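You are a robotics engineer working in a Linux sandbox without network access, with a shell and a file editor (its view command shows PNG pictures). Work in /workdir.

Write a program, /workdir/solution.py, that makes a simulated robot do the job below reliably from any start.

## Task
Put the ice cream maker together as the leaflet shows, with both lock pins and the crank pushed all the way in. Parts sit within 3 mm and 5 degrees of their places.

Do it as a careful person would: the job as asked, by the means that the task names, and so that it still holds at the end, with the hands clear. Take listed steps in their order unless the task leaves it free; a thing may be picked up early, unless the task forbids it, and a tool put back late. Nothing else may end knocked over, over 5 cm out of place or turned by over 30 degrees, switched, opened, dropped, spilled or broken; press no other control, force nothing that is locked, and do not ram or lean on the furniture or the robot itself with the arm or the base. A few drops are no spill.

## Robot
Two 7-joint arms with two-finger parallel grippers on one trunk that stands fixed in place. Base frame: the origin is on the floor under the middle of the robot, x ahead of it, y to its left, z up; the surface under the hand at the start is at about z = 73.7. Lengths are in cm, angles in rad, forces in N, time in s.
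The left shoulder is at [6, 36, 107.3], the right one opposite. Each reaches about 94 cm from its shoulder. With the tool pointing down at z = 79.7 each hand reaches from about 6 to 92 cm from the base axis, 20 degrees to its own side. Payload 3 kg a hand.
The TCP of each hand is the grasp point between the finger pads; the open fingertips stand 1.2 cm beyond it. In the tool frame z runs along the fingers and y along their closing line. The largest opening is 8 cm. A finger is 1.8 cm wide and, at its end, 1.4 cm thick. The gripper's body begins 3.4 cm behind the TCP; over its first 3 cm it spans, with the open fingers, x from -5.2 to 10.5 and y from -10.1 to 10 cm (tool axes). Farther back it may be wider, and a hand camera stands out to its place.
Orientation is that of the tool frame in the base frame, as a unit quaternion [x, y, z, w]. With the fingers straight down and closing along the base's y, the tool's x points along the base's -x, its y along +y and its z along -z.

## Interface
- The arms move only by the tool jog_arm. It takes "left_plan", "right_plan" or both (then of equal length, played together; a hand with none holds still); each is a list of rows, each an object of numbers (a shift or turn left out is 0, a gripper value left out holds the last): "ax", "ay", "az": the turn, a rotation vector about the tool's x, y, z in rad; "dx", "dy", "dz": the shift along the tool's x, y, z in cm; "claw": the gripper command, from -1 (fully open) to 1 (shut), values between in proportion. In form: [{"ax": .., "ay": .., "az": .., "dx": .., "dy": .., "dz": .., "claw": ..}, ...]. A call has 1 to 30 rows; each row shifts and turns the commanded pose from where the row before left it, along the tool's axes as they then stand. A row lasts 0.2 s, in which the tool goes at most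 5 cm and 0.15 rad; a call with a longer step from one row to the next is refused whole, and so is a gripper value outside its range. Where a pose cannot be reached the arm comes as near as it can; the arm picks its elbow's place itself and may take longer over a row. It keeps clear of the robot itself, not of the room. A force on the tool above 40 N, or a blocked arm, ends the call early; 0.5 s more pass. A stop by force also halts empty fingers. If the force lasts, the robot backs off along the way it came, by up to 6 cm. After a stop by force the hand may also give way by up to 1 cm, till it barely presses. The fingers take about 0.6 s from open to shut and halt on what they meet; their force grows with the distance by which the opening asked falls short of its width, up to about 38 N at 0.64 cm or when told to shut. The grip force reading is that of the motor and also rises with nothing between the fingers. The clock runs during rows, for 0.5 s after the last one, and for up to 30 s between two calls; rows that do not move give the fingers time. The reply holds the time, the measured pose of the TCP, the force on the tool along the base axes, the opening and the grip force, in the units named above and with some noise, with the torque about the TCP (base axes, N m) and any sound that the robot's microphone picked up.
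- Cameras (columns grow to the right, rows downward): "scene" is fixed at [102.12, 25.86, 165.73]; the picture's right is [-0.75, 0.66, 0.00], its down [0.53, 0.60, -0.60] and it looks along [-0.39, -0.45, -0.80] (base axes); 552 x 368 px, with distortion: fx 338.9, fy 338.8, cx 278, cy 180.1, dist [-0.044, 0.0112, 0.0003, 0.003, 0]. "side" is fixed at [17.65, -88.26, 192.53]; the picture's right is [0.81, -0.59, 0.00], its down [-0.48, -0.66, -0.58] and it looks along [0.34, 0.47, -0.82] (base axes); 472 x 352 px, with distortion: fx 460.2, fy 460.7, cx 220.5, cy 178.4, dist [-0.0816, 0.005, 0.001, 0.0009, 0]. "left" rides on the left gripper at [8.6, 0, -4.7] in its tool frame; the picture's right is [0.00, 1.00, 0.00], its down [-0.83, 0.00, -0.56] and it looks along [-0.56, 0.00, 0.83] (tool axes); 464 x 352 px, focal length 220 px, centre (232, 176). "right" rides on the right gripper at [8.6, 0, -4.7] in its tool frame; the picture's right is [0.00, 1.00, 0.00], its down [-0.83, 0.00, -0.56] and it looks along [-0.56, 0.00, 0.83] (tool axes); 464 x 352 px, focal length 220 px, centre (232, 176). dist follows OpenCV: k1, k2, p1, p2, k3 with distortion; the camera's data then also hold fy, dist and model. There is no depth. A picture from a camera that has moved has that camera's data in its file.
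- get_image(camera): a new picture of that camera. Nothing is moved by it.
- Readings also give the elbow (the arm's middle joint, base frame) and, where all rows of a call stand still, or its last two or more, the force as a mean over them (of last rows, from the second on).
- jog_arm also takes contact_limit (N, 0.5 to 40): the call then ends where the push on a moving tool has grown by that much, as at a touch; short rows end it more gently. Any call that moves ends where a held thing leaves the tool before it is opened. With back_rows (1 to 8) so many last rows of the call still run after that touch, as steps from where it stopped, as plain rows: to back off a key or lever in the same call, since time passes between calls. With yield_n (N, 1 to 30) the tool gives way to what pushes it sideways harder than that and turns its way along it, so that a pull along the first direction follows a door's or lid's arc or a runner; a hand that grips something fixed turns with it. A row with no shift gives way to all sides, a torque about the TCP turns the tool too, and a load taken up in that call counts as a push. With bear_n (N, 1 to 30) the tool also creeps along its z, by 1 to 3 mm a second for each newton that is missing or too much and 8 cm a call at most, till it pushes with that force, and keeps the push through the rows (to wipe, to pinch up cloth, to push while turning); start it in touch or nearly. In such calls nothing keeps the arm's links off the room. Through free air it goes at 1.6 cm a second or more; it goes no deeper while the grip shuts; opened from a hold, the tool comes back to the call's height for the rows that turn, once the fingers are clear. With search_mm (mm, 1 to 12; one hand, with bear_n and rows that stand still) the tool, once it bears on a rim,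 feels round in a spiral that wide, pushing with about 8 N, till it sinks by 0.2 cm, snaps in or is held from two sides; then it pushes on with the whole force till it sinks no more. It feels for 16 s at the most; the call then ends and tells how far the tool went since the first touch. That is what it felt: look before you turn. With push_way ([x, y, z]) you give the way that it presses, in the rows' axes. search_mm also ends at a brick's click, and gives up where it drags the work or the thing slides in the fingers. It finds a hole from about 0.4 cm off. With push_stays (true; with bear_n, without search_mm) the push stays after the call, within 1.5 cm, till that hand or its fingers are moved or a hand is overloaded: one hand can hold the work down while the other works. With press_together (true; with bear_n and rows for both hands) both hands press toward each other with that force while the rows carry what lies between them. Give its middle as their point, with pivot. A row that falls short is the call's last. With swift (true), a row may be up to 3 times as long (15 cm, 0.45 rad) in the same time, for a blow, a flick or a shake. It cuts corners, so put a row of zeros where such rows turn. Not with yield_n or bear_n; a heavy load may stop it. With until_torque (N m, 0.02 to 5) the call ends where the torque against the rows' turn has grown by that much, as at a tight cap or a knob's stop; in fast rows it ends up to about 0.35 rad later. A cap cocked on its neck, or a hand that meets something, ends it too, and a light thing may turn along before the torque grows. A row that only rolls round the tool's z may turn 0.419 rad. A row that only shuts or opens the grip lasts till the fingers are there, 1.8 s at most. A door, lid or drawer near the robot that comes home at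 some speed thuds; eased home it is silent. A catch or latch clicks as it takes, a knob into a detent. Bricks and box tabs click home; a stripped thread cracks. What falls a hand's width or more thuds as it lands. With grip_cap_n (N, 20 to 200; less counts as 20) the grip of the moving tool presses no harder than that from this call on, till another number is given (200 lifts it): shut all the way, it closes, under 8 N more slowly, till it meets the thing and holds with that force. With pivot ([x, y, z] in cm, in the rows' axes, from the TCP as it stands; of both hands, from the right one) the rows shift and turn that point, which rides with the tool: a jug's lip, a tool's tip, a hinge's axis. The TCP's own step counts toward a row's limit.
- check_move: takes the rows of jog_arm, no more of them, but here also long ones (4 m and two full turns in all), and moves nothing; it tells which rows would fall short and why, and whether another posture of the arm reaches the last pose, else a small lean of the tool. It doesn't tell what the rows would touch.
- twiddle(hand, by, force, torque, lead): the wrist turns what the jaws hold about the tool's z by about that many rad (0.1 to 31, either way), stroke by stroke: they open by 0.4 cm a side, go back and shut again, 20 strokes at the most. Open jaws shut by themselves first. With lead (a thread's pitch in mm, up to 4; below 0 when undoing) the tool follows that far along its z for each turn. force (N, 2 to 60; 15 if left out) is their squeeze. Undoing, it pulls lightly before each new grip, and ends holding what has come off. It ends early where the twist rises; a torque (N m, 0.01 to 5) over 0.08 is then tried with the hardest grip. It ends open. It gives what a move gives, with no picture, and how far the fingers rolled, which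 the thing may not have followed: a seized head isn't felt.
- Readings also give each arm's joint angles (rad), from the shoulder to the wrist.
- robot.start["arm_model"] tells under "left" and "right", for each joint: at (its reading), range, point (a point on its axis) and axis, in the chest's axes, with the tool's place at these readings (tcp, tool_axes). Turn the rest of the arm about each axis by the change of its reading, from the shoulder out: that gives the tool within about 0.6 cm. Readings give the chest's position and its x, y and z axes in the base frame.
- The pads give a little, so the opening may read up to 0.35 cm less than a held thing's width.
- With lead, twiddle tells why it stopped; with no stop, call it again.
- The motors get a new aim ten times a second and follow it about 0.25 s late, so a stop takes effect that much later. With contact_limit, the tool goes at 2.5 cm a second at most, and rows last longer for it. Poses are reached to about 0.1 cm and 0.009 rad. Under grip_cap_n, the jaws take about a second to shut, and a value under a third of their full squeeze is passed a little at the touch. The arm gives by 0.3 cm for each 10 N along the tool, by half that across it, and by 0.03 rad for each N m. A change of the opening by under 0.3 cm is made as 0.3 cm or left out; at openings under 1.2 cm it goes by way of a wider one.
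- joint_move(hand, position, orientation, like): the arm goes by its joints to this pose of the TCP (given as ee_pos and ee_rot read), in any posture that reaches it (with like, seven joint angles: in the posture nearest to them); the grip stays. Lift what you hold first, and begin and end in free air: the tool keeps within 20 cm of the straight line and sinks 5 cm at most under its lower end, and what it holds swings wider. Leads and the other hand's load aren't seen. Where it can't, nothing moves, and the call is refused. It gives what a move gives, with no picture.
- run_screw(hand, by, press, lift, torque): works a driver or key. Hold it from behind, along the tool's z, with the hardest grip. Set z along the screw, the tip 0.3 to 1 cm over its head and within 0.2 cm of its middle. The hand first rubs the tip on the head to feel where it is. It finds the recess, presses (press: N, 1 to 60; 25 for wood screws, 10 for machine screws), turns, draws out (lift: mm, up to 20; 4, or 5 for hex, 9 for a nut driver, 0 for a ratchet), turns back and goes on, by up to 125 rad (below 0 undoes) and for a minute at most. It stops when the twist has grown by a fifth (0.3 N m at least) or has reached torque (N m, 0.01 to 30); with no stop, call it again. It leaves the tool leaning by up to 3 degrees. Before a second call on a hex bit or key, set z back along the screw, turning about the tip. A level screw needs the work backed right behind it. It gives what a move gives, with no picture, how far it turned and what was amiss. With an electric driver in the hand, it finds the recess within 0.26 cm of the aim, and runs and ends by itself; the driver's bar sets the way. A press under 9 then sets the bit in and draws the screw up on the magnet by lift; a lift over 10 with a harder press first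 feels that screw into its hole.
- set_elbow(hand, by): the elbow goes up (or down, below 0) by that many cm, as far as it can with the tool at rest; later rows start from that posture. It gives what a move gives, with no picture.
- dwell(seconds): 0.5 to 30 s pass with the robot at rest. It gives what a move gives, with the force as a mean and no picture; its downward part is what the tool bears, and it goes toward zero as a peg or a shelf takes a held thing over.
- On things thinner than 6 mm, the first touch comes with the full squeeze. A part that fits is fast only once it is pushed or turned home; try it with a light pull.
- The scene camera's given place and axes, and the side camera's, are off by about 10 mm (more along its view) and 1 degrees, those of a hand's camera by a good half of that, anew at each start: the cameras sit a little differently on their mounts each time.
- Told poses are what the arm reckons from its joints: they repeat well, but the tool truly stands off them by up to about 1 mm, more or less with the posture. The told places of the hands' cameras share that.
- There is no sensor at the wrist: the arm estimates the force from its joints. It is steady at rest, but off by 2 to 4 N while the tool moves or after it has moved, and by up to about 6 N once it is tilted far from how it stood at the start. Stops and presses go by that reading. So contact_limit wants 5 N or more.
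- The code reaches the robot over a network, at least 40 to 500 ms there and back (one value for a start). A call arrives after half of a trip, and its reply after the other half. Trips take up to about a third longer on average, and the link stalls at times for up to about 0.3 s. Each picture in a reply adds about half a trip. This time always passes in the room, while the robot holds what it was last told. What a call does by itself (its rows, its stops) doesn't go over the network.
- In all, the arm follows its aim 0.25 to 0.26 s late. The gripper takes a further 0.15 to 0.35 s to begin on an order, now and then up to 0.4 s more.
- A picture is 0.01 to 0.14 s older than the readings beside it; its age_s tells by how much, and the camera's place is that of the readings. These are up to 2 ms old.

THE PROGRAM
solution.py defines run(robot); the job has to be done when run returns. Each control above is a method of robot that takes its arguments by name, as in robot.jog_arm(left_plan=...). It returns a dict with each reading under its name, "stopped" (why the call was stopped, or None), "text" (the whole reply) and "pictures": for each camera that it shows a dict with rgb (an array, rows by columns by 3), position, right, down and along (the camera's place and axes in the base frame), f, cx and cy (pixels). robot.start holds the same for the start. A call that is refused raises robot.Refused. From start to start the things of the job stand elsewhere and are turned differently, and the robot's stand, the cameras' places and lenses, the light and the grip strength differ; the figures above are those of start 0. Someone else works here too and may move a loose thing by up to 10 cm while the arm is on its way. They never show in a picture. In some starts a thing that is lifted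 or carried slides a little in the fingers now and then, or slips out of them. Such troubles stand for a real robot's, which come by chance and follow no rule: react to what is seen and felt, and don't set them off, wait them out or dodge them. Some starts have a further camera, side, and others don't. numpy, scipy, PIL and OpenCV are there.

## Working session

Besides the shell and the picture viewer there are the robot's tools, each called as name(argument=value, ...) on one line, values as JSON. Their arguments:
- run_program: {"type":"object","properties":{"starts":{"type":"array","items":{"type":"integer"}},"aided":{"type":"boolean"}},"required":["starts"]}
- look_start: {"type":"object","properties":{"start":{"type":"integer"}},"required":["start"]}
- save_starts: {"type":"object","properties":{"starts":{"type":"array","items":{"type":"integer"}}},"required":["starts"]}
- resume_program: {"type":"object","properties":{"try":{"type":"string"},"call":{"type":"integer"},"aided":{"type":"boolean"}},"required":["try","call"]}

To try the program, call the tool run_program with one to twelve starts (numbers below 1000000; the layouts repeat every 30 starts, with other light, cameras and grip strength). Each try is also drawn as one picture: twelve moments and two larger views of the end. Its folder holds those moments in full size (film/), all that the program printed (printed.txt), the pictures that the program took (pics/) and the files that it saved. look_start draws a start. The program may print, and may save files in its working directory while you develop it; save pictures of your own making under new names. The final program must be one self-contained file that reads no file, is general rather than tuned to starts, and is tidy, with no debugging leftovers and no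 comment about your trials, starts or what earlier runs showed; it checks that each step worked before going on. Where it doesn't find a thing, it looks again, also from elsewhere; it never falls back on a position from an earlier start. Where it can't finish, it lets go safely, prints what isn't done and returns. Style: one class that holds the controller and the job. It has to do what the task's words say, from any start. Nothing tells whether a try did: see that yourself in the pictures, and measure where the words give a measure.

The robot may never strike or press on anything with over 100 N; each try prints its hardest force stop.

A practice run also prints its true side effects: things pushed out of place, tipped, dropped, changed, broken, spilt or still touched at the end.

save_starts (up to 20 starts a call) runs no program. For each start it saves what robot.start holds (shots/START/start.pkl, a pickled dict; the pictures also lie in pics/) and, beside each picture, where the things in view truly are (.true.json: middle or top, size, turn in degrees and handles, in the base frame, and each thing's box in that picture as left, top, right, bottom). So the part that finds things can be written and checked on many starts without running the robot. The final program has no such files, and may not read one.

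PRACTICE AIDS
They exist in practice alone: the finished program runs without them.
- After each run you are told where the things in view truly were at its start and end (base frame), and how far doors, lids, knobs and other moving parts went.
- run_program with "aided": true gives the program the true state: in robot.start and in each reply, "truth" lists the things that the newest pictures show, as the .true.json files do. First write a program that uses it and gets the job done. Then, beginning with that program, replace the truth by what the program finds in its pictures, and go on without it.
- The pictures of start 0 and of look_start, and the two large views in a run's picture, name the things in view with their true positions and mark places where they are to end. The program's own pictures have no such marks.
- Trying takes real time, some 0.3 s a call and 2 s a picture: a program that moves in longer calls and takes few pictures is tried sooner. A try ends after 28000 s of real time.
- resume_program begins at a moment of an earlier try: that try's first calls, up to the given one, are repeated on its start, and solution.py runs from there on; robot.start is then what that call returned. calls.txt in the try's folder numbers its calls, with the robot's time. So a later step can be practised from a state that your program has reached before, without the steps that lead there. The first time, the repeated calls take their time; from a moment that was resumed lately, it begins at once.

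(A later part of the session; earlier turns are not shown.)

```bash
cd /workdir && sed -n 480,960p src/5_job.py
```

```text
        try:
            self.play(hand, self.rows(hand, path))
        finally:
            self.place("tub", self.tool(hand) @ inv(grip.pose))
            self.set_fingers(hand, grip.opening)
        self.locate("tub", hand)
        return True

    def arrange_tub(self):
        """Brings the tub to where both hands reach all that is left to do."""
        for _ in range(4):
            goal = self.choose_station()
            now, then = self.station_costs(np.array([self.poses["tub"], goal]))
            if now.max() < then.max() + (4 if self.done else 2) or not self.slide_tub(goal):
                return

    # ------------------------------------------------------------ handling parts

    def take_hold(self, name, hand, grip, stand_off=5):
        """Comes near, makes sure that the thing is still there, and shuts the fingers on it."""
        self.set_fingers(hand, grip.opening)
        self.travel(hand, self.raised(hand, self.poses[name] @ grip.pose @ shift(z=-stand_off)))
        for approach in (self.move, self.settle):
            if not self.refit(name, [self.picture(hand)], (0.4, 0.4, 0.08, 0.5, 0.5, 3)):
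                raise RuntimeError(f"the {name} is no longer where it was")
            tool = self.poses[name] @ grip.pose
            approach(hand, tool @ shift(z=-4))
        if self.creep(hand, tool):
            if norm((tool - self.tool(hand))[:3, 3]) > 0.5:
                tips = [(0, side * (grip.opening / 2 + 0.7), 1.2) for side in (1, -1)]
                self.clutter = np.concatenate([self.clutter, transform(self.tool(hand), tips)])
                raise RuntimeError(f"the fingers met something on the way to the {name}")
            self.move(hand, self.tool(hand) @ shift(z=-0.15))
        self.set_fingers(hand, 0)
        excess = self.opening(hand) - grip.width
        if not -0.2 - 0.15 * grip.width < excess < 0.4 + 0.15 * grip.width:
            self.set_fingers(hand, grip.opening)
            raise RuntimeError(f"the fingers did not get the {name}")
        return SimpleNamespace(name=name, hand=hand, pose=inv(self.tool(hand)) @ self.poses[name], share=0.6,
                               width=self.opening(hand), gap=grip.width, mishaps=0,
                               fetched=grip.cost >= FETCH or excess > 0.35)

    def load_of(self, tray):
        return [name for name in STEPS if inside(self.cloud(tray), self.middle(name)) > 0]

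    def draw_tray(self, hand):
        """Draws a hand's tray a little nearer by its rim."""
        tray = TRAY[hand]
        self.park(OTHER[hand])
        tools = [self.poses[tray] @ grip.pose for grip in GRIPS["tray"]]
        best = self.cheapest(hand, tools, self.grip_costs(tray, hand, self.poses[tray]))
        if best is None:
            return
        self.take_hold(tray, hand, GRIPS["tray"][best])
        self.drawn.append(tray)
        pull = shift(*4 * unit((self.shoulders[hand] - self.middle(tray))[:2]))
        self.racks[inside(self.cloud(tray), self.racks) > 0] += pull[:3, 3]
        for name in (*self.load_of(tray), tray):
            self.poses[name] = pull @ self.poses[name]
        try:
            self.move(hand, pull @ self.tool(hand), pace=0.3)
        finally:
            self.set_fingers(hand, GRIPS["tray"][best].opening)

    def pick(self, name):
        """Lifts a part, if need be with the other hand; where neither reaches it, its tray is drawn nearer."""
        for hand in (STEPS[name].hand, OTHER[STEPS[name].hand]):
            self.park(OTHER[hand])
            grip = self.choose_grip(name, hand)
            if grip:
                break
        else:
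            for hand, tray in TRAY.items():
                if name in self.load_of(tray) and tray not in self.drawn:
                    self.draw_tray(hand)
            raise RuntimeError(f"no hand could get at the {name}")
        self.held = self.take_hold(name, hand, grip)
        self.move(hand, shift(z=3) @ self.tool(hand), pace=1)
        self.move(hand, self.raised(hand, self.tool(hand)), pace=3.5)
        self.see_held()

    def release(self, back=0 * UP):
        """Opens the fingers a little and draws them off the part."""
        held, self.held = self.held, None
        self.poses[held.name] = self.tool(held.hand) @ held.pose
        self.set_fingers(held.hand, held.width + 1.0)
        self.move(held.hand, shift(*back) @ self.tool(held.hand) @ shift(z=-4), pace=1.5)

    def set_down(self):
        """Puts the held part on the free spot from which it is best taken anew, or else back where it was."""
        name, hand, in_hand = self.held.name, self.held.hand, self.held.pose
        self.park(OTHER[hand])
        taker, others = STEPS[name].hand, self.obstacles(name)
        places = np.array([self.poses[name], *(self.free_places(name) if name != "dasher" else [])])
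        tools = places @ inv(in_hand)
        costs = self.rate(hand, tools, self.held.width + 1, others) + 100 * (np.arange(len(places)) == 0)
        onward = self.seat_costs(name, taker)
        handy = self.strain(taker, [shift(*place[:3, 3]) @ DOWN for place in places]) < 1
        for i in np.flatnonzero(handy & (costs < 100))[:25]:
            costs[i] += min(0, (self.grip_costs(name, taker, places[i]) + onward).min() - 50)
        best = self.cheapest(hand, tools, costs)
        if best is None:
            self.held.fetched = False
            raise RuntimeError(f"there is no place to put the {name} down")
        self.travel(hand, shift(z=5) @ tools[best])
        self.see_held()
        self.settle(hand, shift(z=5) @ places[best] @ inv(self.held.pose))
        self.feel(hand, -6.5 * UP, 7, 0.25)
        self.release()
        self.poses[name] = places[best]

    def hand_over(self):
        """Lets the other hand take the held part by a grip that serves at the seat; tells whether there was one."""
        name, giver, taker = self.held.name, self.held.hand, OTHER[self.held.hand]
        spot = shift(*self.poses["tub"][:3, 3] + [0, 0, 36])
        offers = [spot @ rz(-SIDE[giver] * way) @ pointing(0, lean) @ rz(roll)
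                  for way, lean, roll in product((45, 70, 95), (45, 65), range(0, 360, 45))]
        onward = self.seat_costs(name, taker)
        onward[onward >= FETCH] = np.inf
        takes = [self.grip_costs(name, taker, offer @ self.held.pose, transform(offer, HAND_CLOUD)) + onward
                 for offer in offers]
        self.park(taker)
        best = self.cheapest(giver, offers, self.strain(giver, offers) + np.min(takes, axis=1))
        if best is None:
            return False
        self.travel(giver, offers[best])
        self.see_held()
        origin, self.poses[name] = self.poses[name], self.tool(giver) @ self.held.pose
        try:
            held = self.take_hold(name, taker, GRIPS[kind_of(name)][takes[best].argmin()], 12)
            self.release()
        finally:
            self.poses[name] = origin
        self.held = held
        self.park(giver)
        self.see_held()
        return True

    # ------------------------------------------------------------ fitting parts

    def aim(self, name, seat):
        """Measures the part and the tub in the same pictures, and lines the part up just short of its way in."""
        job, hand = STEPS[name], self.held.hand

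        def ready(back):
            return self.poses["tub"] @ shift(*-job.way * (job.run + back)) @ seat @ inv(self.held.pose)

        views = []
        for aside in (-4, 4):
            tool = shift(z=4) @ ready(1.5) @ shift(y=aside)
            tools = [shift(*nearer * unit((self.shoulders[hand] - tool[:3, 3])[:2])) @ tool for nearer in (0, 3, 6)]
            tool = tools[np.argmin(self.strain(hand, tools) + [0, 3, 6])]
            (self.move if views else self.travel)(hand, tool)
            views.append(self.see_held())
        if not self.refit("tub", views, (0.4, 0.4, 0.1, 0.2, 0.2, 3)):
            raise RuntimeError("the tub is no longer where it was")
        self.move(hand, ready(0.8), pace=2)
        self.see_held()
        self.settle(hand, ready(0.5))

    def way_in(self, name):
        return self.poses["tub"][:3, :3] @ STEPS[name].way

    def short_by(self, name):
        """How far the held part still has to go to its seat."""
        job = STEPS[name]
        return (job.seat - inv(self.poses["tub"]) @ self.tool(self.held.hand) @ self.held.pose)[:3, 3] @ job.way

    def lower_in(self, name, seat):
        """Lowers the held part till it rests on its seat, and lets go."""
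        hand = self.held.hand
        self.aim(name, seat)
        if self.short_by(name) < 6 or not self.feel(hand, -UP * (self.short_by(name) - 2.5), 8, 0.5):
            self.settle(hand, self.poses["tub"] @ shift(z=self.short_by(name)) @ seat @ inv(self.held.pose))
            if not self.feel(hand, -UP * (self.short_by(name) + 0.8), 9, 0.2):
                raise RuntimeError(f"the {name} meets no seat")
        if self.short_by(name) > 0.3:
            self.feel_round(hand, -UP, 12)
        if self.short_by(name) > 1.0:
            raise RuntimeError(f"the {name} does not go in")
        self.release()

    def brace(self, name, pushing):
        """Sets the other hand's fingertips behind the tub, in line with a push by the tool at the pose pushing."""
        job = STEPS[name]
        hand = OTHER[job.hand]
        self.park(job.hand)
        best = self.cheapest(hand, self.poses["tub"] @ job.braces, self.brace_costs(name, pushing))
        if best is None:
            raise RuntimeError("the other hand cannot get behind the tub")
        self.set_fingers(hand, 0)
        self.travel(hand, self.poses["tub"] @ shift(*job.way * 1.5 + 3 * UP) @ job.braces[best])
        if not self.refit("tub", [self.picture(hand)], (0.3, 0.3, 0.05, 0, 0, 2)):
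            raise RuntimeError("the tub is no longer where it was")
        self.move(hand, self.poses["tub"] @ shift(*job.way) @ job.braces[best], pace=2)
        self.backing = self.poses["tub"] @ job.braces[best]
        self.settle(hand, self.backing)

    def push_home(self, name, end):
        """Pushes in stages to the tool's place end, on till the stop is felt, and eases off again."""
        hand, other = STEPS[name].hand, OTHER[STEPS[name].hand]
        way = self.way_in(name)
        for stages in range(int(norm(end - self.tool(hand)[:3, 3]) / 1.8) + 1, 0, -1):
            # Both arms yield to the fit's drag; unless that is made up for, the tub leans and the part binds.
            self.play(other, self.rows(other, [shift(*(self.backing - self.tool(other))[:2, 3]) @ self.tool(other)]))
            rest = (end - self.tool(hand)[:3, 3]) * [1, 1, 0]
            if self.feel(hand, rest - way * (rest @ way) * (1 - 1 / stages), 20, 0.15):
                break
        else:
            self.feel(hand, way * 3, 12, 0.12)
        back = np.clip(GIVE * (self.force(other) - self.force(hand)) @ way / 2, 0, 1.5)
        self.move(hand, shift(*-way * back) @ self.tool(hand), pace=0.4)

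    def unbrace(self, name):
        hand = OTHER[STEPS[name].hand]
        self.move(hand, shift(*self.way_in(name) * 1.5) @ self.tool(hand), pace=0.6)

    def start_in(self, name):
        """Gets the held part's tip into its hole. A tight fit feels like a rim; only a harder push tells them apart."""
        job, held, hand = STEPS[name], self.held, self.held.hand
        way, start, share = self.way_in(name), self.tool(hand), held.share
        blocked = self.feel(hand, way * (1.6 + GIVE * 0.7 * job.force), 0.7 * job.force, 0.1)
        if blocked:
            self.feel_round(hand, way, job.force)
            # Both hands give way at a stop, which leaves the tub leaning.
            depth = (self.tool(hand) - start - self.tool(OTHER[hand]) + self.backing)[:3, 3] @ way - 0.4
            self.settle(hand, shift(*depth * way) @ start)
            self.move(OTHER[hand], self.backing, pace=0.5)
            blocked = depth < 1.4 and self.feel(hand, way * (1.6 - depth + GIVE * job.force), job.force, 0.1)
        self.see_held()
        askew = between((self.tool(hand) @ held.pose)[:3, :3] @ job.way, way) > 12 or held.share < 0.5 * share
        if blocked or askew or self.short_by(name) > job.run - 0.8:
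            held.fetched = askew
            self.move(hand, shift(*-way) @ start, pace=0.5)
            raise RuntimeError(f"the {name} missed its hole")

    def push_in(self, name, seat):
        """Pushes the held part to its stop against the other hand, and lets go."""
        self.brace(name, self.poses["tub"] @ seat @ inv(self.held.pose))
        self.aim(name, seat)
        end = self.tool(self.held.hand)[:3, 3] + self.way_in(name) * self.short_by(name)
        self.start_in(name)
        self.push_home(name, end)
        self.unbrace(name)
        self.release(-self.way_in(name))

    def press_in(self, name):
        """Pushes a pin or the crank that sticks out, with the shut fingertips."""
        job, short = STEPS[name], self.seat_error(name)[0]
        tools = self.poses["tub"] @ job.seat @ job.presses
        best = self.cheapest(job.hand, tools, self.rate(job.hand, tools, 0, self.obstacles(name), self.cloud(name)))
        if best is None:
            raise RuntimeError(f"the hand cannot get at the {name}")
        self.brace(name, tools[best])
        self.set_fingers(job.hand, 0)
        start = self.poses["tub"] @ shift(*-job.way * (short + 1)) @ job.seat @ job.presses[best]
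        self.travel(job.hand, start)
        self.push_home(name, start[:3, 3] + self.way_in(name) * (short + 1))
        self.move(job.hand, start, pace=0.6)
        self.unbrace(name)

    def seat_error(self, name):
        """How far a part stands short of its seat and beside it, and by what angle it is off."""
        job = STEPS[name]
        pose = inv(job.seat) @ inv(self.poses["tub"]) @ self.poses[name]
        centre = job.way * (SHAPES[kind_of(name)].middle @ job.way)
        gap = centre - transform(pose, centre)
        angle = np.degrees(norm(rotvec(pose))) if name == "frame" else between(pose[:3, :3] @ job.way, job.way)
        return gap @ job.way, norm(np.cross(gap, job.way)), angle

    def is_seated(self, name):
        short, beside, angle = self.seat_error(name)
        return -0.6 < short < (0.35 if STEPS[name].braces else 0.45) and beside < 0.5 and angle < 5

    def inspect(self, name, hand):
        """Looks at the tub and the part just put there; tells whether it sits in its seat."""
        job = STEPS[name]
        views = self.look_at(hand, transform(self.poses["tub"], job.seat[:3, 3] * [0.5, 0.5, 0] + 13 * UP), 22)
        if not self.refit("tub", views, (0.5, 0.5, 0.1, 0, 0, 4)):
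            raise RuntimeError("the tub is no longer where it was")
        starts = [self.poses[name], *self.seat_guesses(name)]
        return self.refit(name, views, (0.3, 0.3, 0.3, 2, 2, 3), starts) and self.is_seated(name)

    def crank_angle(self):
        return np.degrees(rotvec(inv(self.poses["tub"] @ STEPS["crank"].seat) @ self.poses["crank"])[0])

    def turn_crank(self, first, last):
        """Turns the crank by its handle from one angle to another; the hand leans along with it."""
        job = STEPS["crank"]
        hand, others = job.hand, self.obstacles("crank")
        cranks = np.array([self.poses["tub"] @ job.seat @ rx(angle) for angle in np.linspace(first, last, 14)])
        strokes = [cranks @ shift(z=-7.5) @ rx(-(first + last) / 2) @ hold for hold in HANDLE_HOLDS]
        costs = sum(self.rate(hand, [tools[k] for tools in strokes], 4, others, self.cloud("crank", cranks[k]))
                    for k in (0, -1))
        best = self.cheapest(hand, strokes, costs)
        if best is None:
            raise RuntimeError("the hand cannot get at the crank's handle")
        tool, *path = strokes[best]
        self.set_fingers(hand, 4)
        self.travel(hand, tool @ shift(z=-4))
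        self.settle(hand, tool @ shift(z=-3))
        if self.creep(hand, tool):
            raise RuntimeError("the fingers met something on the way to the handle")
        self.set_fingers(hand, 0)
        try:
            self.play(hand, self.rows(hand, path))
            self.poses["crank"] = cranks[-1]
        finally:
            self.set_fingers(hand, 5)
            self.move(hand, self.tool(hand) @ shift(z=-5), pace=1.5)

    def hang_crank(self):
        """Turns the crank till it hangs as the leaflet shows it; tells whether it does and still sits home."""
        for _ in range(3):
            angle = self.crank_angle()
            if abs(angle) < 2.5:
                break
            # Pads and wrist give a little, so the hand goes past the bottom.
            stops = np.linspace(angle, -2 * np.sign(angle), int(abs(angle) / 40) + 2)
            for first, last in zip(stops, stops[1:]):
                self.turn_crank(first, last)
            if not self.inspect("crank", STEPS["crank"].hand):
                return False
        return abs(self.crank_angle()) < 3.5

    # ------------------------------------------------------------ the job

    def recover(self):
        """Notes a part that was lost or is badly held, and takes both hands away."""
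        held, self.readings = self.held, self.robot.dwell(seconds=1)
        if held and self.opening(held.hand) < 0.15:
            self.poses[held.name], self.held = shift(*self.tool(held.hand)[:2, 3], self.table + TRAY_FLOOR), None
        elif held:
            held.mishaps += 1
            if held.mishaps == 2 or held.share < 0.15 or self.opening(held.hand) < held.width / 2:
                held.width, held.fetched = self.opening(held.hand), True
        for hand in SIDE:
            self.move(hand, self.raised(hand, self.tool(hand)), pace=2)
        for hand in SIDE:
            self.park(hand)

    def choose_seat(self):
        """The pose in the tub that the held part is best brought to, or None if it has to be taken anew."""
        held = self.held
        self.park(OTHER[held.hand])
        seats, tools, costs = self.seatings(held.name, held.hand, held.pose, held.width)
        best = None if held.fetched else self.cheapest(held.hand, tools, costs)
        return None if best is None else seats[best]

    def attempt(self, name):
        """Takes a part a stage further; tells whether it then sits in its seat."""
        job = STEPS[name]
        if not self.held:
            self.arrange_tub()
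            self.locate(name, job.hand)
            if job.braces and name in self.riders():
                self.press_in(name)
                return self.inspect(name, job.hand)
            if self.is_seated(name):
                return True
            self.pick(name)
        seat = self.choose_seat()
        lay_flat = name in ("dasher", "frame") and between(self.poses[name][:3, 2], UP) > 45
        if seat is None and lay_flat and self.hand_over():
            seat = self.choose_seat()
        if seat is None:
            self.set_down()
            return False
        hand = self.held.hand
        (self.push_in if job.braces else self.lower_in)(name, seat)
        return self.inspect(name, hand)

    def install(self, name):
        """Works on a step till the cameras show it done."""
        for retry in range(8):
            try:
                if retry:
                    self.recover()
                    self.locate("tub", OTHER[self.held.hand] if self.held else STEPS[name].hand)
                if self.attempt(name) and (name != "crank" or self.hang_crank()):
                    self.done.append(name)
                    return
            except (RuntimeError, self.robot.Refused) as mishap:
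                print(f"{name}: {mishap}")
        raise RuntimeError(f"the {name} could not be fitted")

    def withdraw(self):
        """Puts down what is still held, at the worst anywhere on its tray, and takes both hands away."""
        for retry in range(3):
            try:
                self.recover()
                if self.held and retry:
                    self.park(self.held.hand)
                    self.feel(self.held.hand, -FREE_HEIGHT * UP, 7, 0.5)
                    self.release()
                elif self.held:
                    self.set_down()
                for hand in SIDE:
                    self.park(hand)
                return
            except (RuntimeError, self.robot.Refused) as mishap:
                print(f"withdrawing: {mishap}")

    def run(self):
        try:
            self.survey()
            for name in STEPS:
                self.install(name)
        except (RuntimeError, self.robot.Refused) as mishap:
            print(f"Stopped: {mishap}. Not done: {', '.join(name for name in STEPS if name not in self.done)}")
        finally:
            self.withdraw()


def run(robot):
    Assembler(robot).run()
```

```bash
cd /workdir && cat src/4_parts.py; cat dev/hooks.py; cat dev/ed.py; cat dev/resume.py
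```

```text
# ---------------------------------------------------------------- the hand, and how each part is taken and fitted

SIDE = {"left": 1, "right": -1}
OTHER = {"left": "right", "right": "left"}
TRAY = {"left": "tray 1", "right": "tray 2"}
# The hand behind the fingers, as boxes in the tool frame: body, plug, camera, its strut, wrist.
HAND_BOXES = np.array([[(-2.3, 2.3), (-10.2, 10.2), (-11, -3.4)], [(-5.2, 0), (-1.6, 1.6), (-7.8, -4.3)],
                       [(7, 10.5), (-1.7, 1.7), (-8, -4.4)], [(0, 8), (-1.2, 1.2), (-10, -6.5)],
                       [(-5, 5), (-10, 5), (-24, -11)]])
HAND_CORNERS = np.array([corner for sides in HAND_BOXES for corner in product(*sides)])
HAND_CLOUD = np.array([point for sides in HAND_BOXES
                       for point in product(*(np.linspace(a, b, int((b - a) / 2) + 2) for a, b in sides))])
FINGER_BOX = np.array([[(-0.95, 0.95), (0, 1.45), (-3.4, 1.2)]])
FINGER_FLARE = 0.58
FREE_HEIGHT = 21.5
# By how many cm a newton two arms give that press against each other.
GIVE = 0.06


def box_distance(boxes, points):
    outside = np.maximum(boxes[:, None, :, 0] - points, points - boxes[:, None, :, 1])
    return norm(outside.clip(0), axis=2).min(initial=99)


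def pointing(yaw=0, pitch=0):
    """The tool down with its camera looking along yaw, then swung by pitch to point that way too."""
    return rz(yaw) @ ry(-pitch) @ DOWN


def tip_drop(pitch):
    """How far the lowest edge of pitched fingertips lies under the TCP."""
    return 1.2 * np.cos(np.radians(pitch)) + 0.9 * abs(np.sin(np.radians(pitch)))


def looking(point, yaw, slant, distance, roll=0):
    """The tool pose from which the hand's camera looks at a point."""
    return shift(*point) @ rz(yaw) @ ry(180 - slant) @ rz(90 + roll) @ shift(z=-distance) @ inv(MOUNT)


def touching(point, yaw, pitches, swings=(0,)):
    """Tool poses whose shut fingertips meet an upright face at a point, coming along yaw."""
    return [shift(*point) @ rz(yaw) @ rx(swing) @ pointing(0, pitch) @ shift(0.9, 0, -1.2) @ rz(flip)
            for pitch, swing, flip in product(pitches, swings, (0, 180))]


def grips(poses, width, opening, cost=0.0):
    """Tool poses in a part's frame, each also with the hand turned round."""
    return [SimpleNamespace(pose=pose @ rz(flip), width=width, opening=opening, cost=cost)
            for pose, flip in product(poses, HALVES)]


def across_frame(x, z, aside, depth, leans, pitches=(0,)):
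    """Tool poses that lean to either side round a line along the frame, the tips depth past it."""
    return [shift(x, 0, z) @ rx(side * lean) @ shift(0, -side * aside, tip_drop(pitch) - depth) @ pointing(0, pitch)
            for side, lean, pitch in product((1, -1), leans, pitches)]


def over_crank(along, down, depth, yaw):
    """Tool poses on a crank that lies on either side, along its shaft and down its arm, the tips depth under it."""
    return [rx(90 * side) @ shift(along, -down * side, tip_drop(pitch) - depth) @ pointing(yaw, pitch)
            for side, pitch in product((1, -1), PITCHES)]


# A grip that costs this much only serves to fetch a part, which is then taken anew.
FETCH = 25
ROUND = range(0, 360, 30)
HALVES = (0, 180)
PITCHES = (0, -10, 10, -20, 20, -30, 30, -40, 40)
GRIPS = {
    "tray": grips([rz(a) @ shift(x, 13 if a % 180 else 14.7, 2) @ DOWN
                   for a, x in product(ROUND[::3], (0, -6, 6))], 0.6, 2.6),
    "tub": grips([rz(a) @ shift(0, 7.25, z) @ DOWN for a, z in product(range(0, 360, 15), (11.6, 12.9))
                  if abs(a % 180 - 90) > 25], 1.0, 3.2),
    "bracket": grips([shift(-8.9, 0.15, 14) @ pointing(0, p) for p in (0, 20, 40)], 3.7, 6),
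    "pinned bracket": grips([shift(-8.7, -0.66, 14) @ pointing(0, p) for p in (0, 20, 40)], 5.3, 7.5),
    "can": grips([rz(a) @ shift(0, 3.85, 10.1) @ pointing(0, p) for a, p in product(ROUND, PITCHES)], 0.38, 2)
    + grips([rz(a) @ shift(0, 3.85, 10.4) @ pointing(0, p)
             for a, p in product(HALVES, (-62, -50, 50, 62))], 0.38, 2, FETCH),
    "dasher": grips([shift(z=13) @ pointing(a, p) for a, p in product((0, 45, 90, 135), PITCHES)], 0.8, 4)
    + grips([shift(z=1.1) @ pointing(a, p) for a, p in product((45, 135, 225, 315), (90, 105, 120))], 0.8, 3, FETCH),
    "cover": grips([shift(z=1.42 + tip_drop(p)) @ pointing(a, p) for a, p in product(ROUND[:6], PITCHES)], 2.3, 5),
    "gear": grips([shift(z=0.2 + tip_drop(p)) @ pointing(a, p) for a, p in product(ROUND[:6], PITCHES)], 4.0, 6.5),
    "frame": grips([shift(z=3.4) @ pointing(a, p) for a, p in product((0, -20, 20, -32, 32), PITCHES)], 4.1, 6.5)
    + grips([shift(-5.2, 0, 2.9) @ pointing(0, p) for p in PITCHES], 1.4, 4, 7)
    + grips(across_frame(3.6, 4.4, 0.1, 0.85, (25, 30, 35, 37, 38)), 2.2, 4.4, FETCH)
    + grips(across_frame(6, 4.4, 0.1, 0.85, (15, 30)), 2.2, 4.4, FETCH)
    + grips(across_frame(-5.2, 2.9, 0, 0.7, (90,), PITCHES[:7]), 1.0, 2.6, FETCH)
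    + grips(across_frame(5.2, 4.4, 0.55, 1.2, (70, 80, 90), PITCHES[:7]), 3.1, 4.4, FETCH),
    "pin": grips([shift(0, -1.5, tip_drop(p) - 0.72) @ pointing(90, p) for p in (0, 10, 15, 20, 25, 30, 40)], 1.5, 3.2)
    + grips([shift(0, y, tip_drop(p) - 0.6) @ pointing(90, p)
             for y, p in product((-1.4, -0.8, -0.2), PITCHES)], 1.5, 2.4, FETCH)
    + grips([shift(0, 0.8, tip_drop(p) - 0.6) @ pointing(0, p) for p in PITCHES], 4.7, 6, FETCH + 2),
    "crank": grips(over_crank(0.32, 1.75, 0.85, 90), 0.72, 2.2) + grips(over_crank(3.3, 7.5, 0.75, 0), 1.95, 3.8, FETCH)
    + grips(over_crank(-3, 0, 0.45, 0) + over_crank(-6, 0, 0.4, 0), 0.95, 2.6, FETCH + 1),
}
# The share of a thing's edges that pictures must confirm for it to be found beyond doubt.
SURE = {"tray": 0.36, "tub": 0.3, "can": 0.45, "dasher": 0.36, "cover": 0.45,
        "gear": 0.29, "frame": 0.34, "pin": 0.3, "crank": 0.36}
# How a thing may lie on a level top, the usual way first, each with the turn after which it looks the same (0: any).
RESTS = {
    "tray": [(SAME, 180)],
    "tub": [(SAME, 180)],
    "can": [(SAME, 0), (shift(z=4) @ ry(90), 360)],
    "dasher": [(SAME, 90), (shift(z=2.58) @ ry(90) @ rz(45), 360)],
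    "cover": [(SAME, 0)],
    "gear": [(SAME, 0)],
    "frame": [(shift(z=z) @ rx(tilt), 360) for z, tilt in ((0, 0), (0.66, 70), (2.08, 90), (0.66, -70), (2.08, -90))],
    "pin": [(shift(z=0.8), 360)],
    "crank": [(shift(z=1) @ rx(side), 360) for side in (-90, 90)],
}


def step(hand, seat, turns, way, run, force=0, braces=None, presses=None):
    """A step of the leaflet: the seat in the tub's frame, the turns that the part may have there, the way it goes
    in and the length over which it is guided. A push fit also has the force that starts it, the places where
    the other hand backs the tub, and those where fingertips can press it."""
    return SimpleNamespace(hand=hand, seat=seat, turns=turns, way=np.array(way, float), run=run,
                           force=force, braces=braces, presses=presses)


STEPS = {
    "can": step("left", shift(z=1.2), ROUND, -UP, 11.7),
    "dasher": step("left", shift(z=1.6), (0, 90, 180, 270), -UP, 10.4),
    "cover": step("left", shift(z=11.2), ROUND, -UP, 4.6),
    "gear": step("left", shift(z=13.7), ROUND, -UP, 2.1),
    "frame": step("right", shift(z=12.8), HALVES, -UP, 2.4),
    "pin 1": step("right", shift(8.07, -1.75, 14.0), range(0, 360, 15), (0, 1, 0), 3.2, 17,
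                  touching((8.1, 2.1, 14.4), -90, (35, 45, 55), (0, 8, 15)), touching((0, -1.6, 0), 90, (35, 45))),
    "pin 2": step("right", shift(-8.07, -1.75, 14.0), range(0, 360, 15), (0, 1, 0), 3.2, 17,
                  touching((-8.1, 2.1, 14.4), -90, (35, 45, 55), (0, 15, 30)), touching((0, -1.6, 0), 90, (35, 45))),
    "crank": step("right", shift(10.9, 0, 17.2), (60, 75, 90, 270, 285, 300), (-1, 0, 0), 6.3, 27,
                  touching((-9.85, 0, 14.5), 0, (25, 40), (-20, 0, 20)),
                  touching((0.64, 0, 0), 180, (30,), (-20, 0, 20))),
}
# Tool poses, about the root of the crank's handle, that hold it midway through a stroke.
HANDLE_HOLDS = [shift(x=5) @ rx(swing) @ pointing(180, pitch) @ shift(z=-0.3)
                for pitch, swing in product((12, 20), (-12, 0, 12, 25, 37, 50))]


def kind_of(name):
    return name.split()[0]


# ================= development logging (not part of the final program)
import pickle, time, traceback, sys
np.set_printoptions(suppress=True, precision=2, linewidth=220)
LOG = []; VIEWS = []; FITS = []; STATE = SimpleNamespace(truth=None, n=0, job=None, last={})
TN = {'ice cream tub': 'tub', 'cream can': 'can', 'dasher': 'dasher', 'can cover': 'cover', 'drive gear': 'gear', 'gear frame': 'frame', 'can tray': 'tray', 'gear tray': 'tray', 'lock pin': 'pin', 'hand crank': 'crank'}
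def log(*a): LOG.append(f'[{STATE.n}] ' + ' '.join(map(str, a)))
class Spy:
    def __init__(s, r): s.r = r; s.start = r.start; s.Refused = r.Refused
    def __getattr__(s, k):
        def f(**kw):
            o = getattr(s.r, k)(**kw); STATE.n += 1
            STATE.truth = o.get('truth') or STATE.truth
            extra = [l[:260] for l in o['text'].split('\n') if not l.startswith(('left_', 'right_', 'clock', 'chest', 'left joints allow', 'right joints allow', 'every row', 'stops so far'))]
            if k == 'jog_arm':
                h = 'left' if 'left_plan' in kw else 'right'; rows = kw[h + '_plan']
                who = '>'.join(f.name for f in traceback.extract_stack()[-7:-1] if f.name not in ('play', 'w', 'run', 'install', 'attempt'))
                log('   .', h[0], who, len(rows), 't', o['clock'], np.array(o[h + '_ee_pos']), 'F', np.array(o[h + '_wrist_force']).round(), 'w', o[h + '_grip_width'], o[h + '_grip_force'], 'j', round(o[h + '_joint angles'][2], 1),
                    {a: b for a, b in kw.items() if 'plan' not in a} or '', f"Fo {np.round(o[OTHER[h] + '_wrist_force'])} {o[OTHER[h] + '_ee_pos']}" if 'push' in who and 'aim' not in who and '>brace' not in who else '', ('!! ' + ' | '.join(extra)) if extra else '')
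            elif k == 'joint_move': log('UNWIND', kw['hand'], STATE.job.readings[kw['hand'] + '_joint angles'], o[kw['hand'] + '_joint angles'], extra)
            elif k != 'get_image' and extra: log('   .', k, extra)
            return o
        return f
_mv = make_view
def make_view(*a):
    v = _mv(*a); v.id = len(VIEWS); v.truth = STATE.truth; v.name = str(STATE.n); VIEWS.append(v)
    if STATE.job.poses.get('pin 2') is not None:
        for o in VIEWS[:-14]: pack(o)
    return v
def pack(v):
    if v.smooth is not None: v.smooth = None; v.blind = v.blind.astype('f4'); v.rgb = cv2.imencode('.png', v.rgb)[1]
def versus(kind, pose, truth):
    kind = kind.split()[-1]; c = transform(pose, SHAPES[kind].middle); ts = [t for t in truth or [] if TN.get(t['name']) == kind]
    if not ts: return f'at {c}'
    t = min(ts, key=lambda t: norm(c - t['centre']))
    return f"err {c - t['centre']} yaw {wrap(heading(pose[:, 0]) - t['yaw']):.1f} tilt {between(pose[:3, 2], UP):.1f}/{t['tilt']}"
_fit = fit
def fit(shape, pose, views, axes, spread, blind=(), reach=8):
    r = _fit(shape, pose, views, axes, spread, blind, reach); k = next((k for k in SHAPES if SHAPES[k] is shape), 'pads')
    FITS.append(dict(n=STATE.n, kind=k, pose=pose, views=[v.id for v in views], axes=axes, spread=spread, reach=reach, out=r, world=dict(STATE.job.poses), held=STATE.job.held and STATE.job.held.name, by='fit_from' if any(f.name == 'see_held' for f in traceback.extract_stack()) else 'refit')); return r
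def hook(name, after=None, before=None):
    f = getattr(Assembler, name)
    def w(s, *a, **kw):
        n = len(FITS)
        if before: log(before(s, *a))
        r = f(s, *a, **kw)
        if after: log(after(s, r, FITS[n:], *a))
        return r
    setattr(Assembler, name, w)
def fits_line(fs):
    if not fs: return 'no candidates'
    b = max(fs, key=lambda f: f['out'][1])
    return f"{b['kind']} n={len(fs)} v={len(b['views'])} share {b['out'][1]:.2f} moved {norm((b['out'][0] - b['pose'])[:3, 3]):.2f} " + versus(b['kind'], b['out'][0], sum([VIEWS[i].truth or [] for i in b['views'][::-1]], []))
hook('refit', lambda s, r, fs, *a: f"  refit {'ok' if r else 'FAIL'} " + fits_line(fs))
hook('see_held', lambda s, r, fs, *a: '  held ' + fits_line(fs) + f' inhand {s.held.pose[:3, 3]} short {s.short_by(s.held.name):.1f} askew {between((s.tool(s.held.hand) @ s.held.pose)[:3, :3] @ STEPS[s.held.name].way, s.way_in(s.held.name)):.0f}')
hook('choose_grip', lambda s, r, fs, n, h: f'  grip {n} {h} ' + ('None' if r is None else f'{r.pose[:3, 3]} lean {np.degrees(s.posture(h, s.poses[n] @ r.pose)[0]).round()} roll {s.posture(h, s.poses[n] @ r.pose)[2]:.0f} strain {s.strain(h, s.poses[n] @ r.pose):.1f}'))
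hook('slide_tub', before=lambda s, g: f'SLIDE {s.poses["tub"][:2, 3]} {heading(s.poses["tub"][:, 0]):.0f} -> {g[:2, 3]} {heading(g[:, 0]):.0f} {s.station_costs(g[None])[0].round(1)}')
hook('hand_over', lambda s, r, fs: f'HANDOVER {r}', lambda s: 'HANDOVER')
hook('set_down', before=lambda s: 'SETDOWN')
SNAPS = {}
def snap(s): SNAPS[STATE.n] = pickle.dumps({k: v for k, v in vars(s).items() if k not in ('robot', 'readings') and not callable(v)} | {'readings': {k: v for k, v in s.readings.items() if k != 'pictures'}})
hook('attempt', before=lambda s, n: snap(s) or f'ATTEMPT {n} t={s.readings["clock"]}')
hook('choose_seat', before=lambda s: snap(s) or '  SEAT')
hook('release', before=lambda s, *a: f'  release short {s.short_by(s.held.name):.2f}')
hook('inspect', lambda s, r, fs, n, h: f'INSPECT {n} {r} {np.array(s.seat_error(n))} {(inv(STEPS[n].seat) @ inv(s.poses["tub"]) @ s.poses[n])[:3, 3]}')
_print = print
def print(*a): log('PRINT', *a); _print(f'[{STATE.n}]', *a)
def verdict(robot):
    ts = robot.get_image(camera='scene').get('truth')
    if not ts: return
    tub = next(t for t in ts if t['name'] == 'ice cream tub'); T = inv(shift(*tub['centre']) @ rz(tub['yaw']))
    _print('END ' + '; '.join(f"{TN[t['name']][:3]} {transform(T, t['centre']).round(1)} {t['tilt']}" for t in ts if TN.get(t['name'], 'tub') not in ('tub', 'tray')).replace('  ', ' ').replace('[ ', '['))
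def begin(robot): return Assembler(robot)
def work(job): job.run()
def run(robot):
    job = STATE.job = begin(Spy(robot)); t = time.process_time()
    try: work(job); verdict(robot)
    except Exception: log(traceback.format_exc()); _print(traceback.format_exc()[-100:])
    finally:
        _print('cpu', round(time.process_time() - t), 'pics', len(VIEWS), 'done', len(job.done), 'MB', __import__('resource').getrusage(0).ru_maxrss // 1024)
        open('log.txt', 'w').write('\n'.join(LOG) + '\n')
        for v in VIEWS: pack(v)
        pickle.dump(dict(views=[vars(v) for v in VIEWS], fits=FITS, clutter=job.clutter, table=job.table, snaps=SNAPS), open('dump.pkl', 'wb'))
import glob
def rep(old,new,n=1):
    hits=[f for f in glob.glob('/workdir/src/*.py')+['/workdir/dev/hooks.py'] if old in open(f).read()]
    assert len(hits)==1,(len(hits),old)
    s=open(hits[0]).read(); assert s.count(old)==n,(s.count(old),old)
    open(hits[0],'w').write(s.replace(old,new))
def method(name,new):
    """replace a whole method of the class"""
    import re
    f='/workdir/src/5_job.py'; s=open(f).read()
    m=re.search(r'^    def %s\(.*?(?=^    def |^    # ---|^\ndef )'%name,s,re.S|re.M); assert m,name
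    open(f,'w').write(s[:m.start()]+(new.strip('\n')+'\n\n' if new.strip() else '')+s[m.end():])
# resume.py run n [extra.py] : builds solution.py that goes on from the snapshot at call n
import sys,glob,pickle,base64,zlib,os
d=pickle.load(open(glob.glob(f'/workdir/runs/{sys.argv[1]}*/dump.pkl')[0],'rb')); n=int(sys.argv[2])
assert n in d['snaps'],sorted(d['snaps'])
open('/workdir/tmp/resume.py','w').write(f'''
import base64, zlib
def begin(robot):
    job = Assembler.__new__(Assembler); vars(job).update(pickle.loads(zlib.decompress(base64.b64decode({base64.b64encode(zlib.compress(d['snaps'][n]))!r}))))
    job.robot = robot; STATE.n = {n}; vars(job).setdefault("drawn", []); vars(job).setdefault("ground", np.concatenate([job.cloud(t) for t in TRAY.values()])[:, :2])
    if job.held: job.held.mishaps = 0
    return job
def first(job): pass
def work(job):
    first(job); job.survey = lambda: None; install = job.install
    job.install = lambda name: None if name in job.done or name not in ONLY else install(name)
    job.run()
ONLY = list(STEPS)
''')
os.system('sh /workdir/dev/build.sh dev/hooks.py tmp/resume.py '+' '.join(sys.argv[3:]))
```

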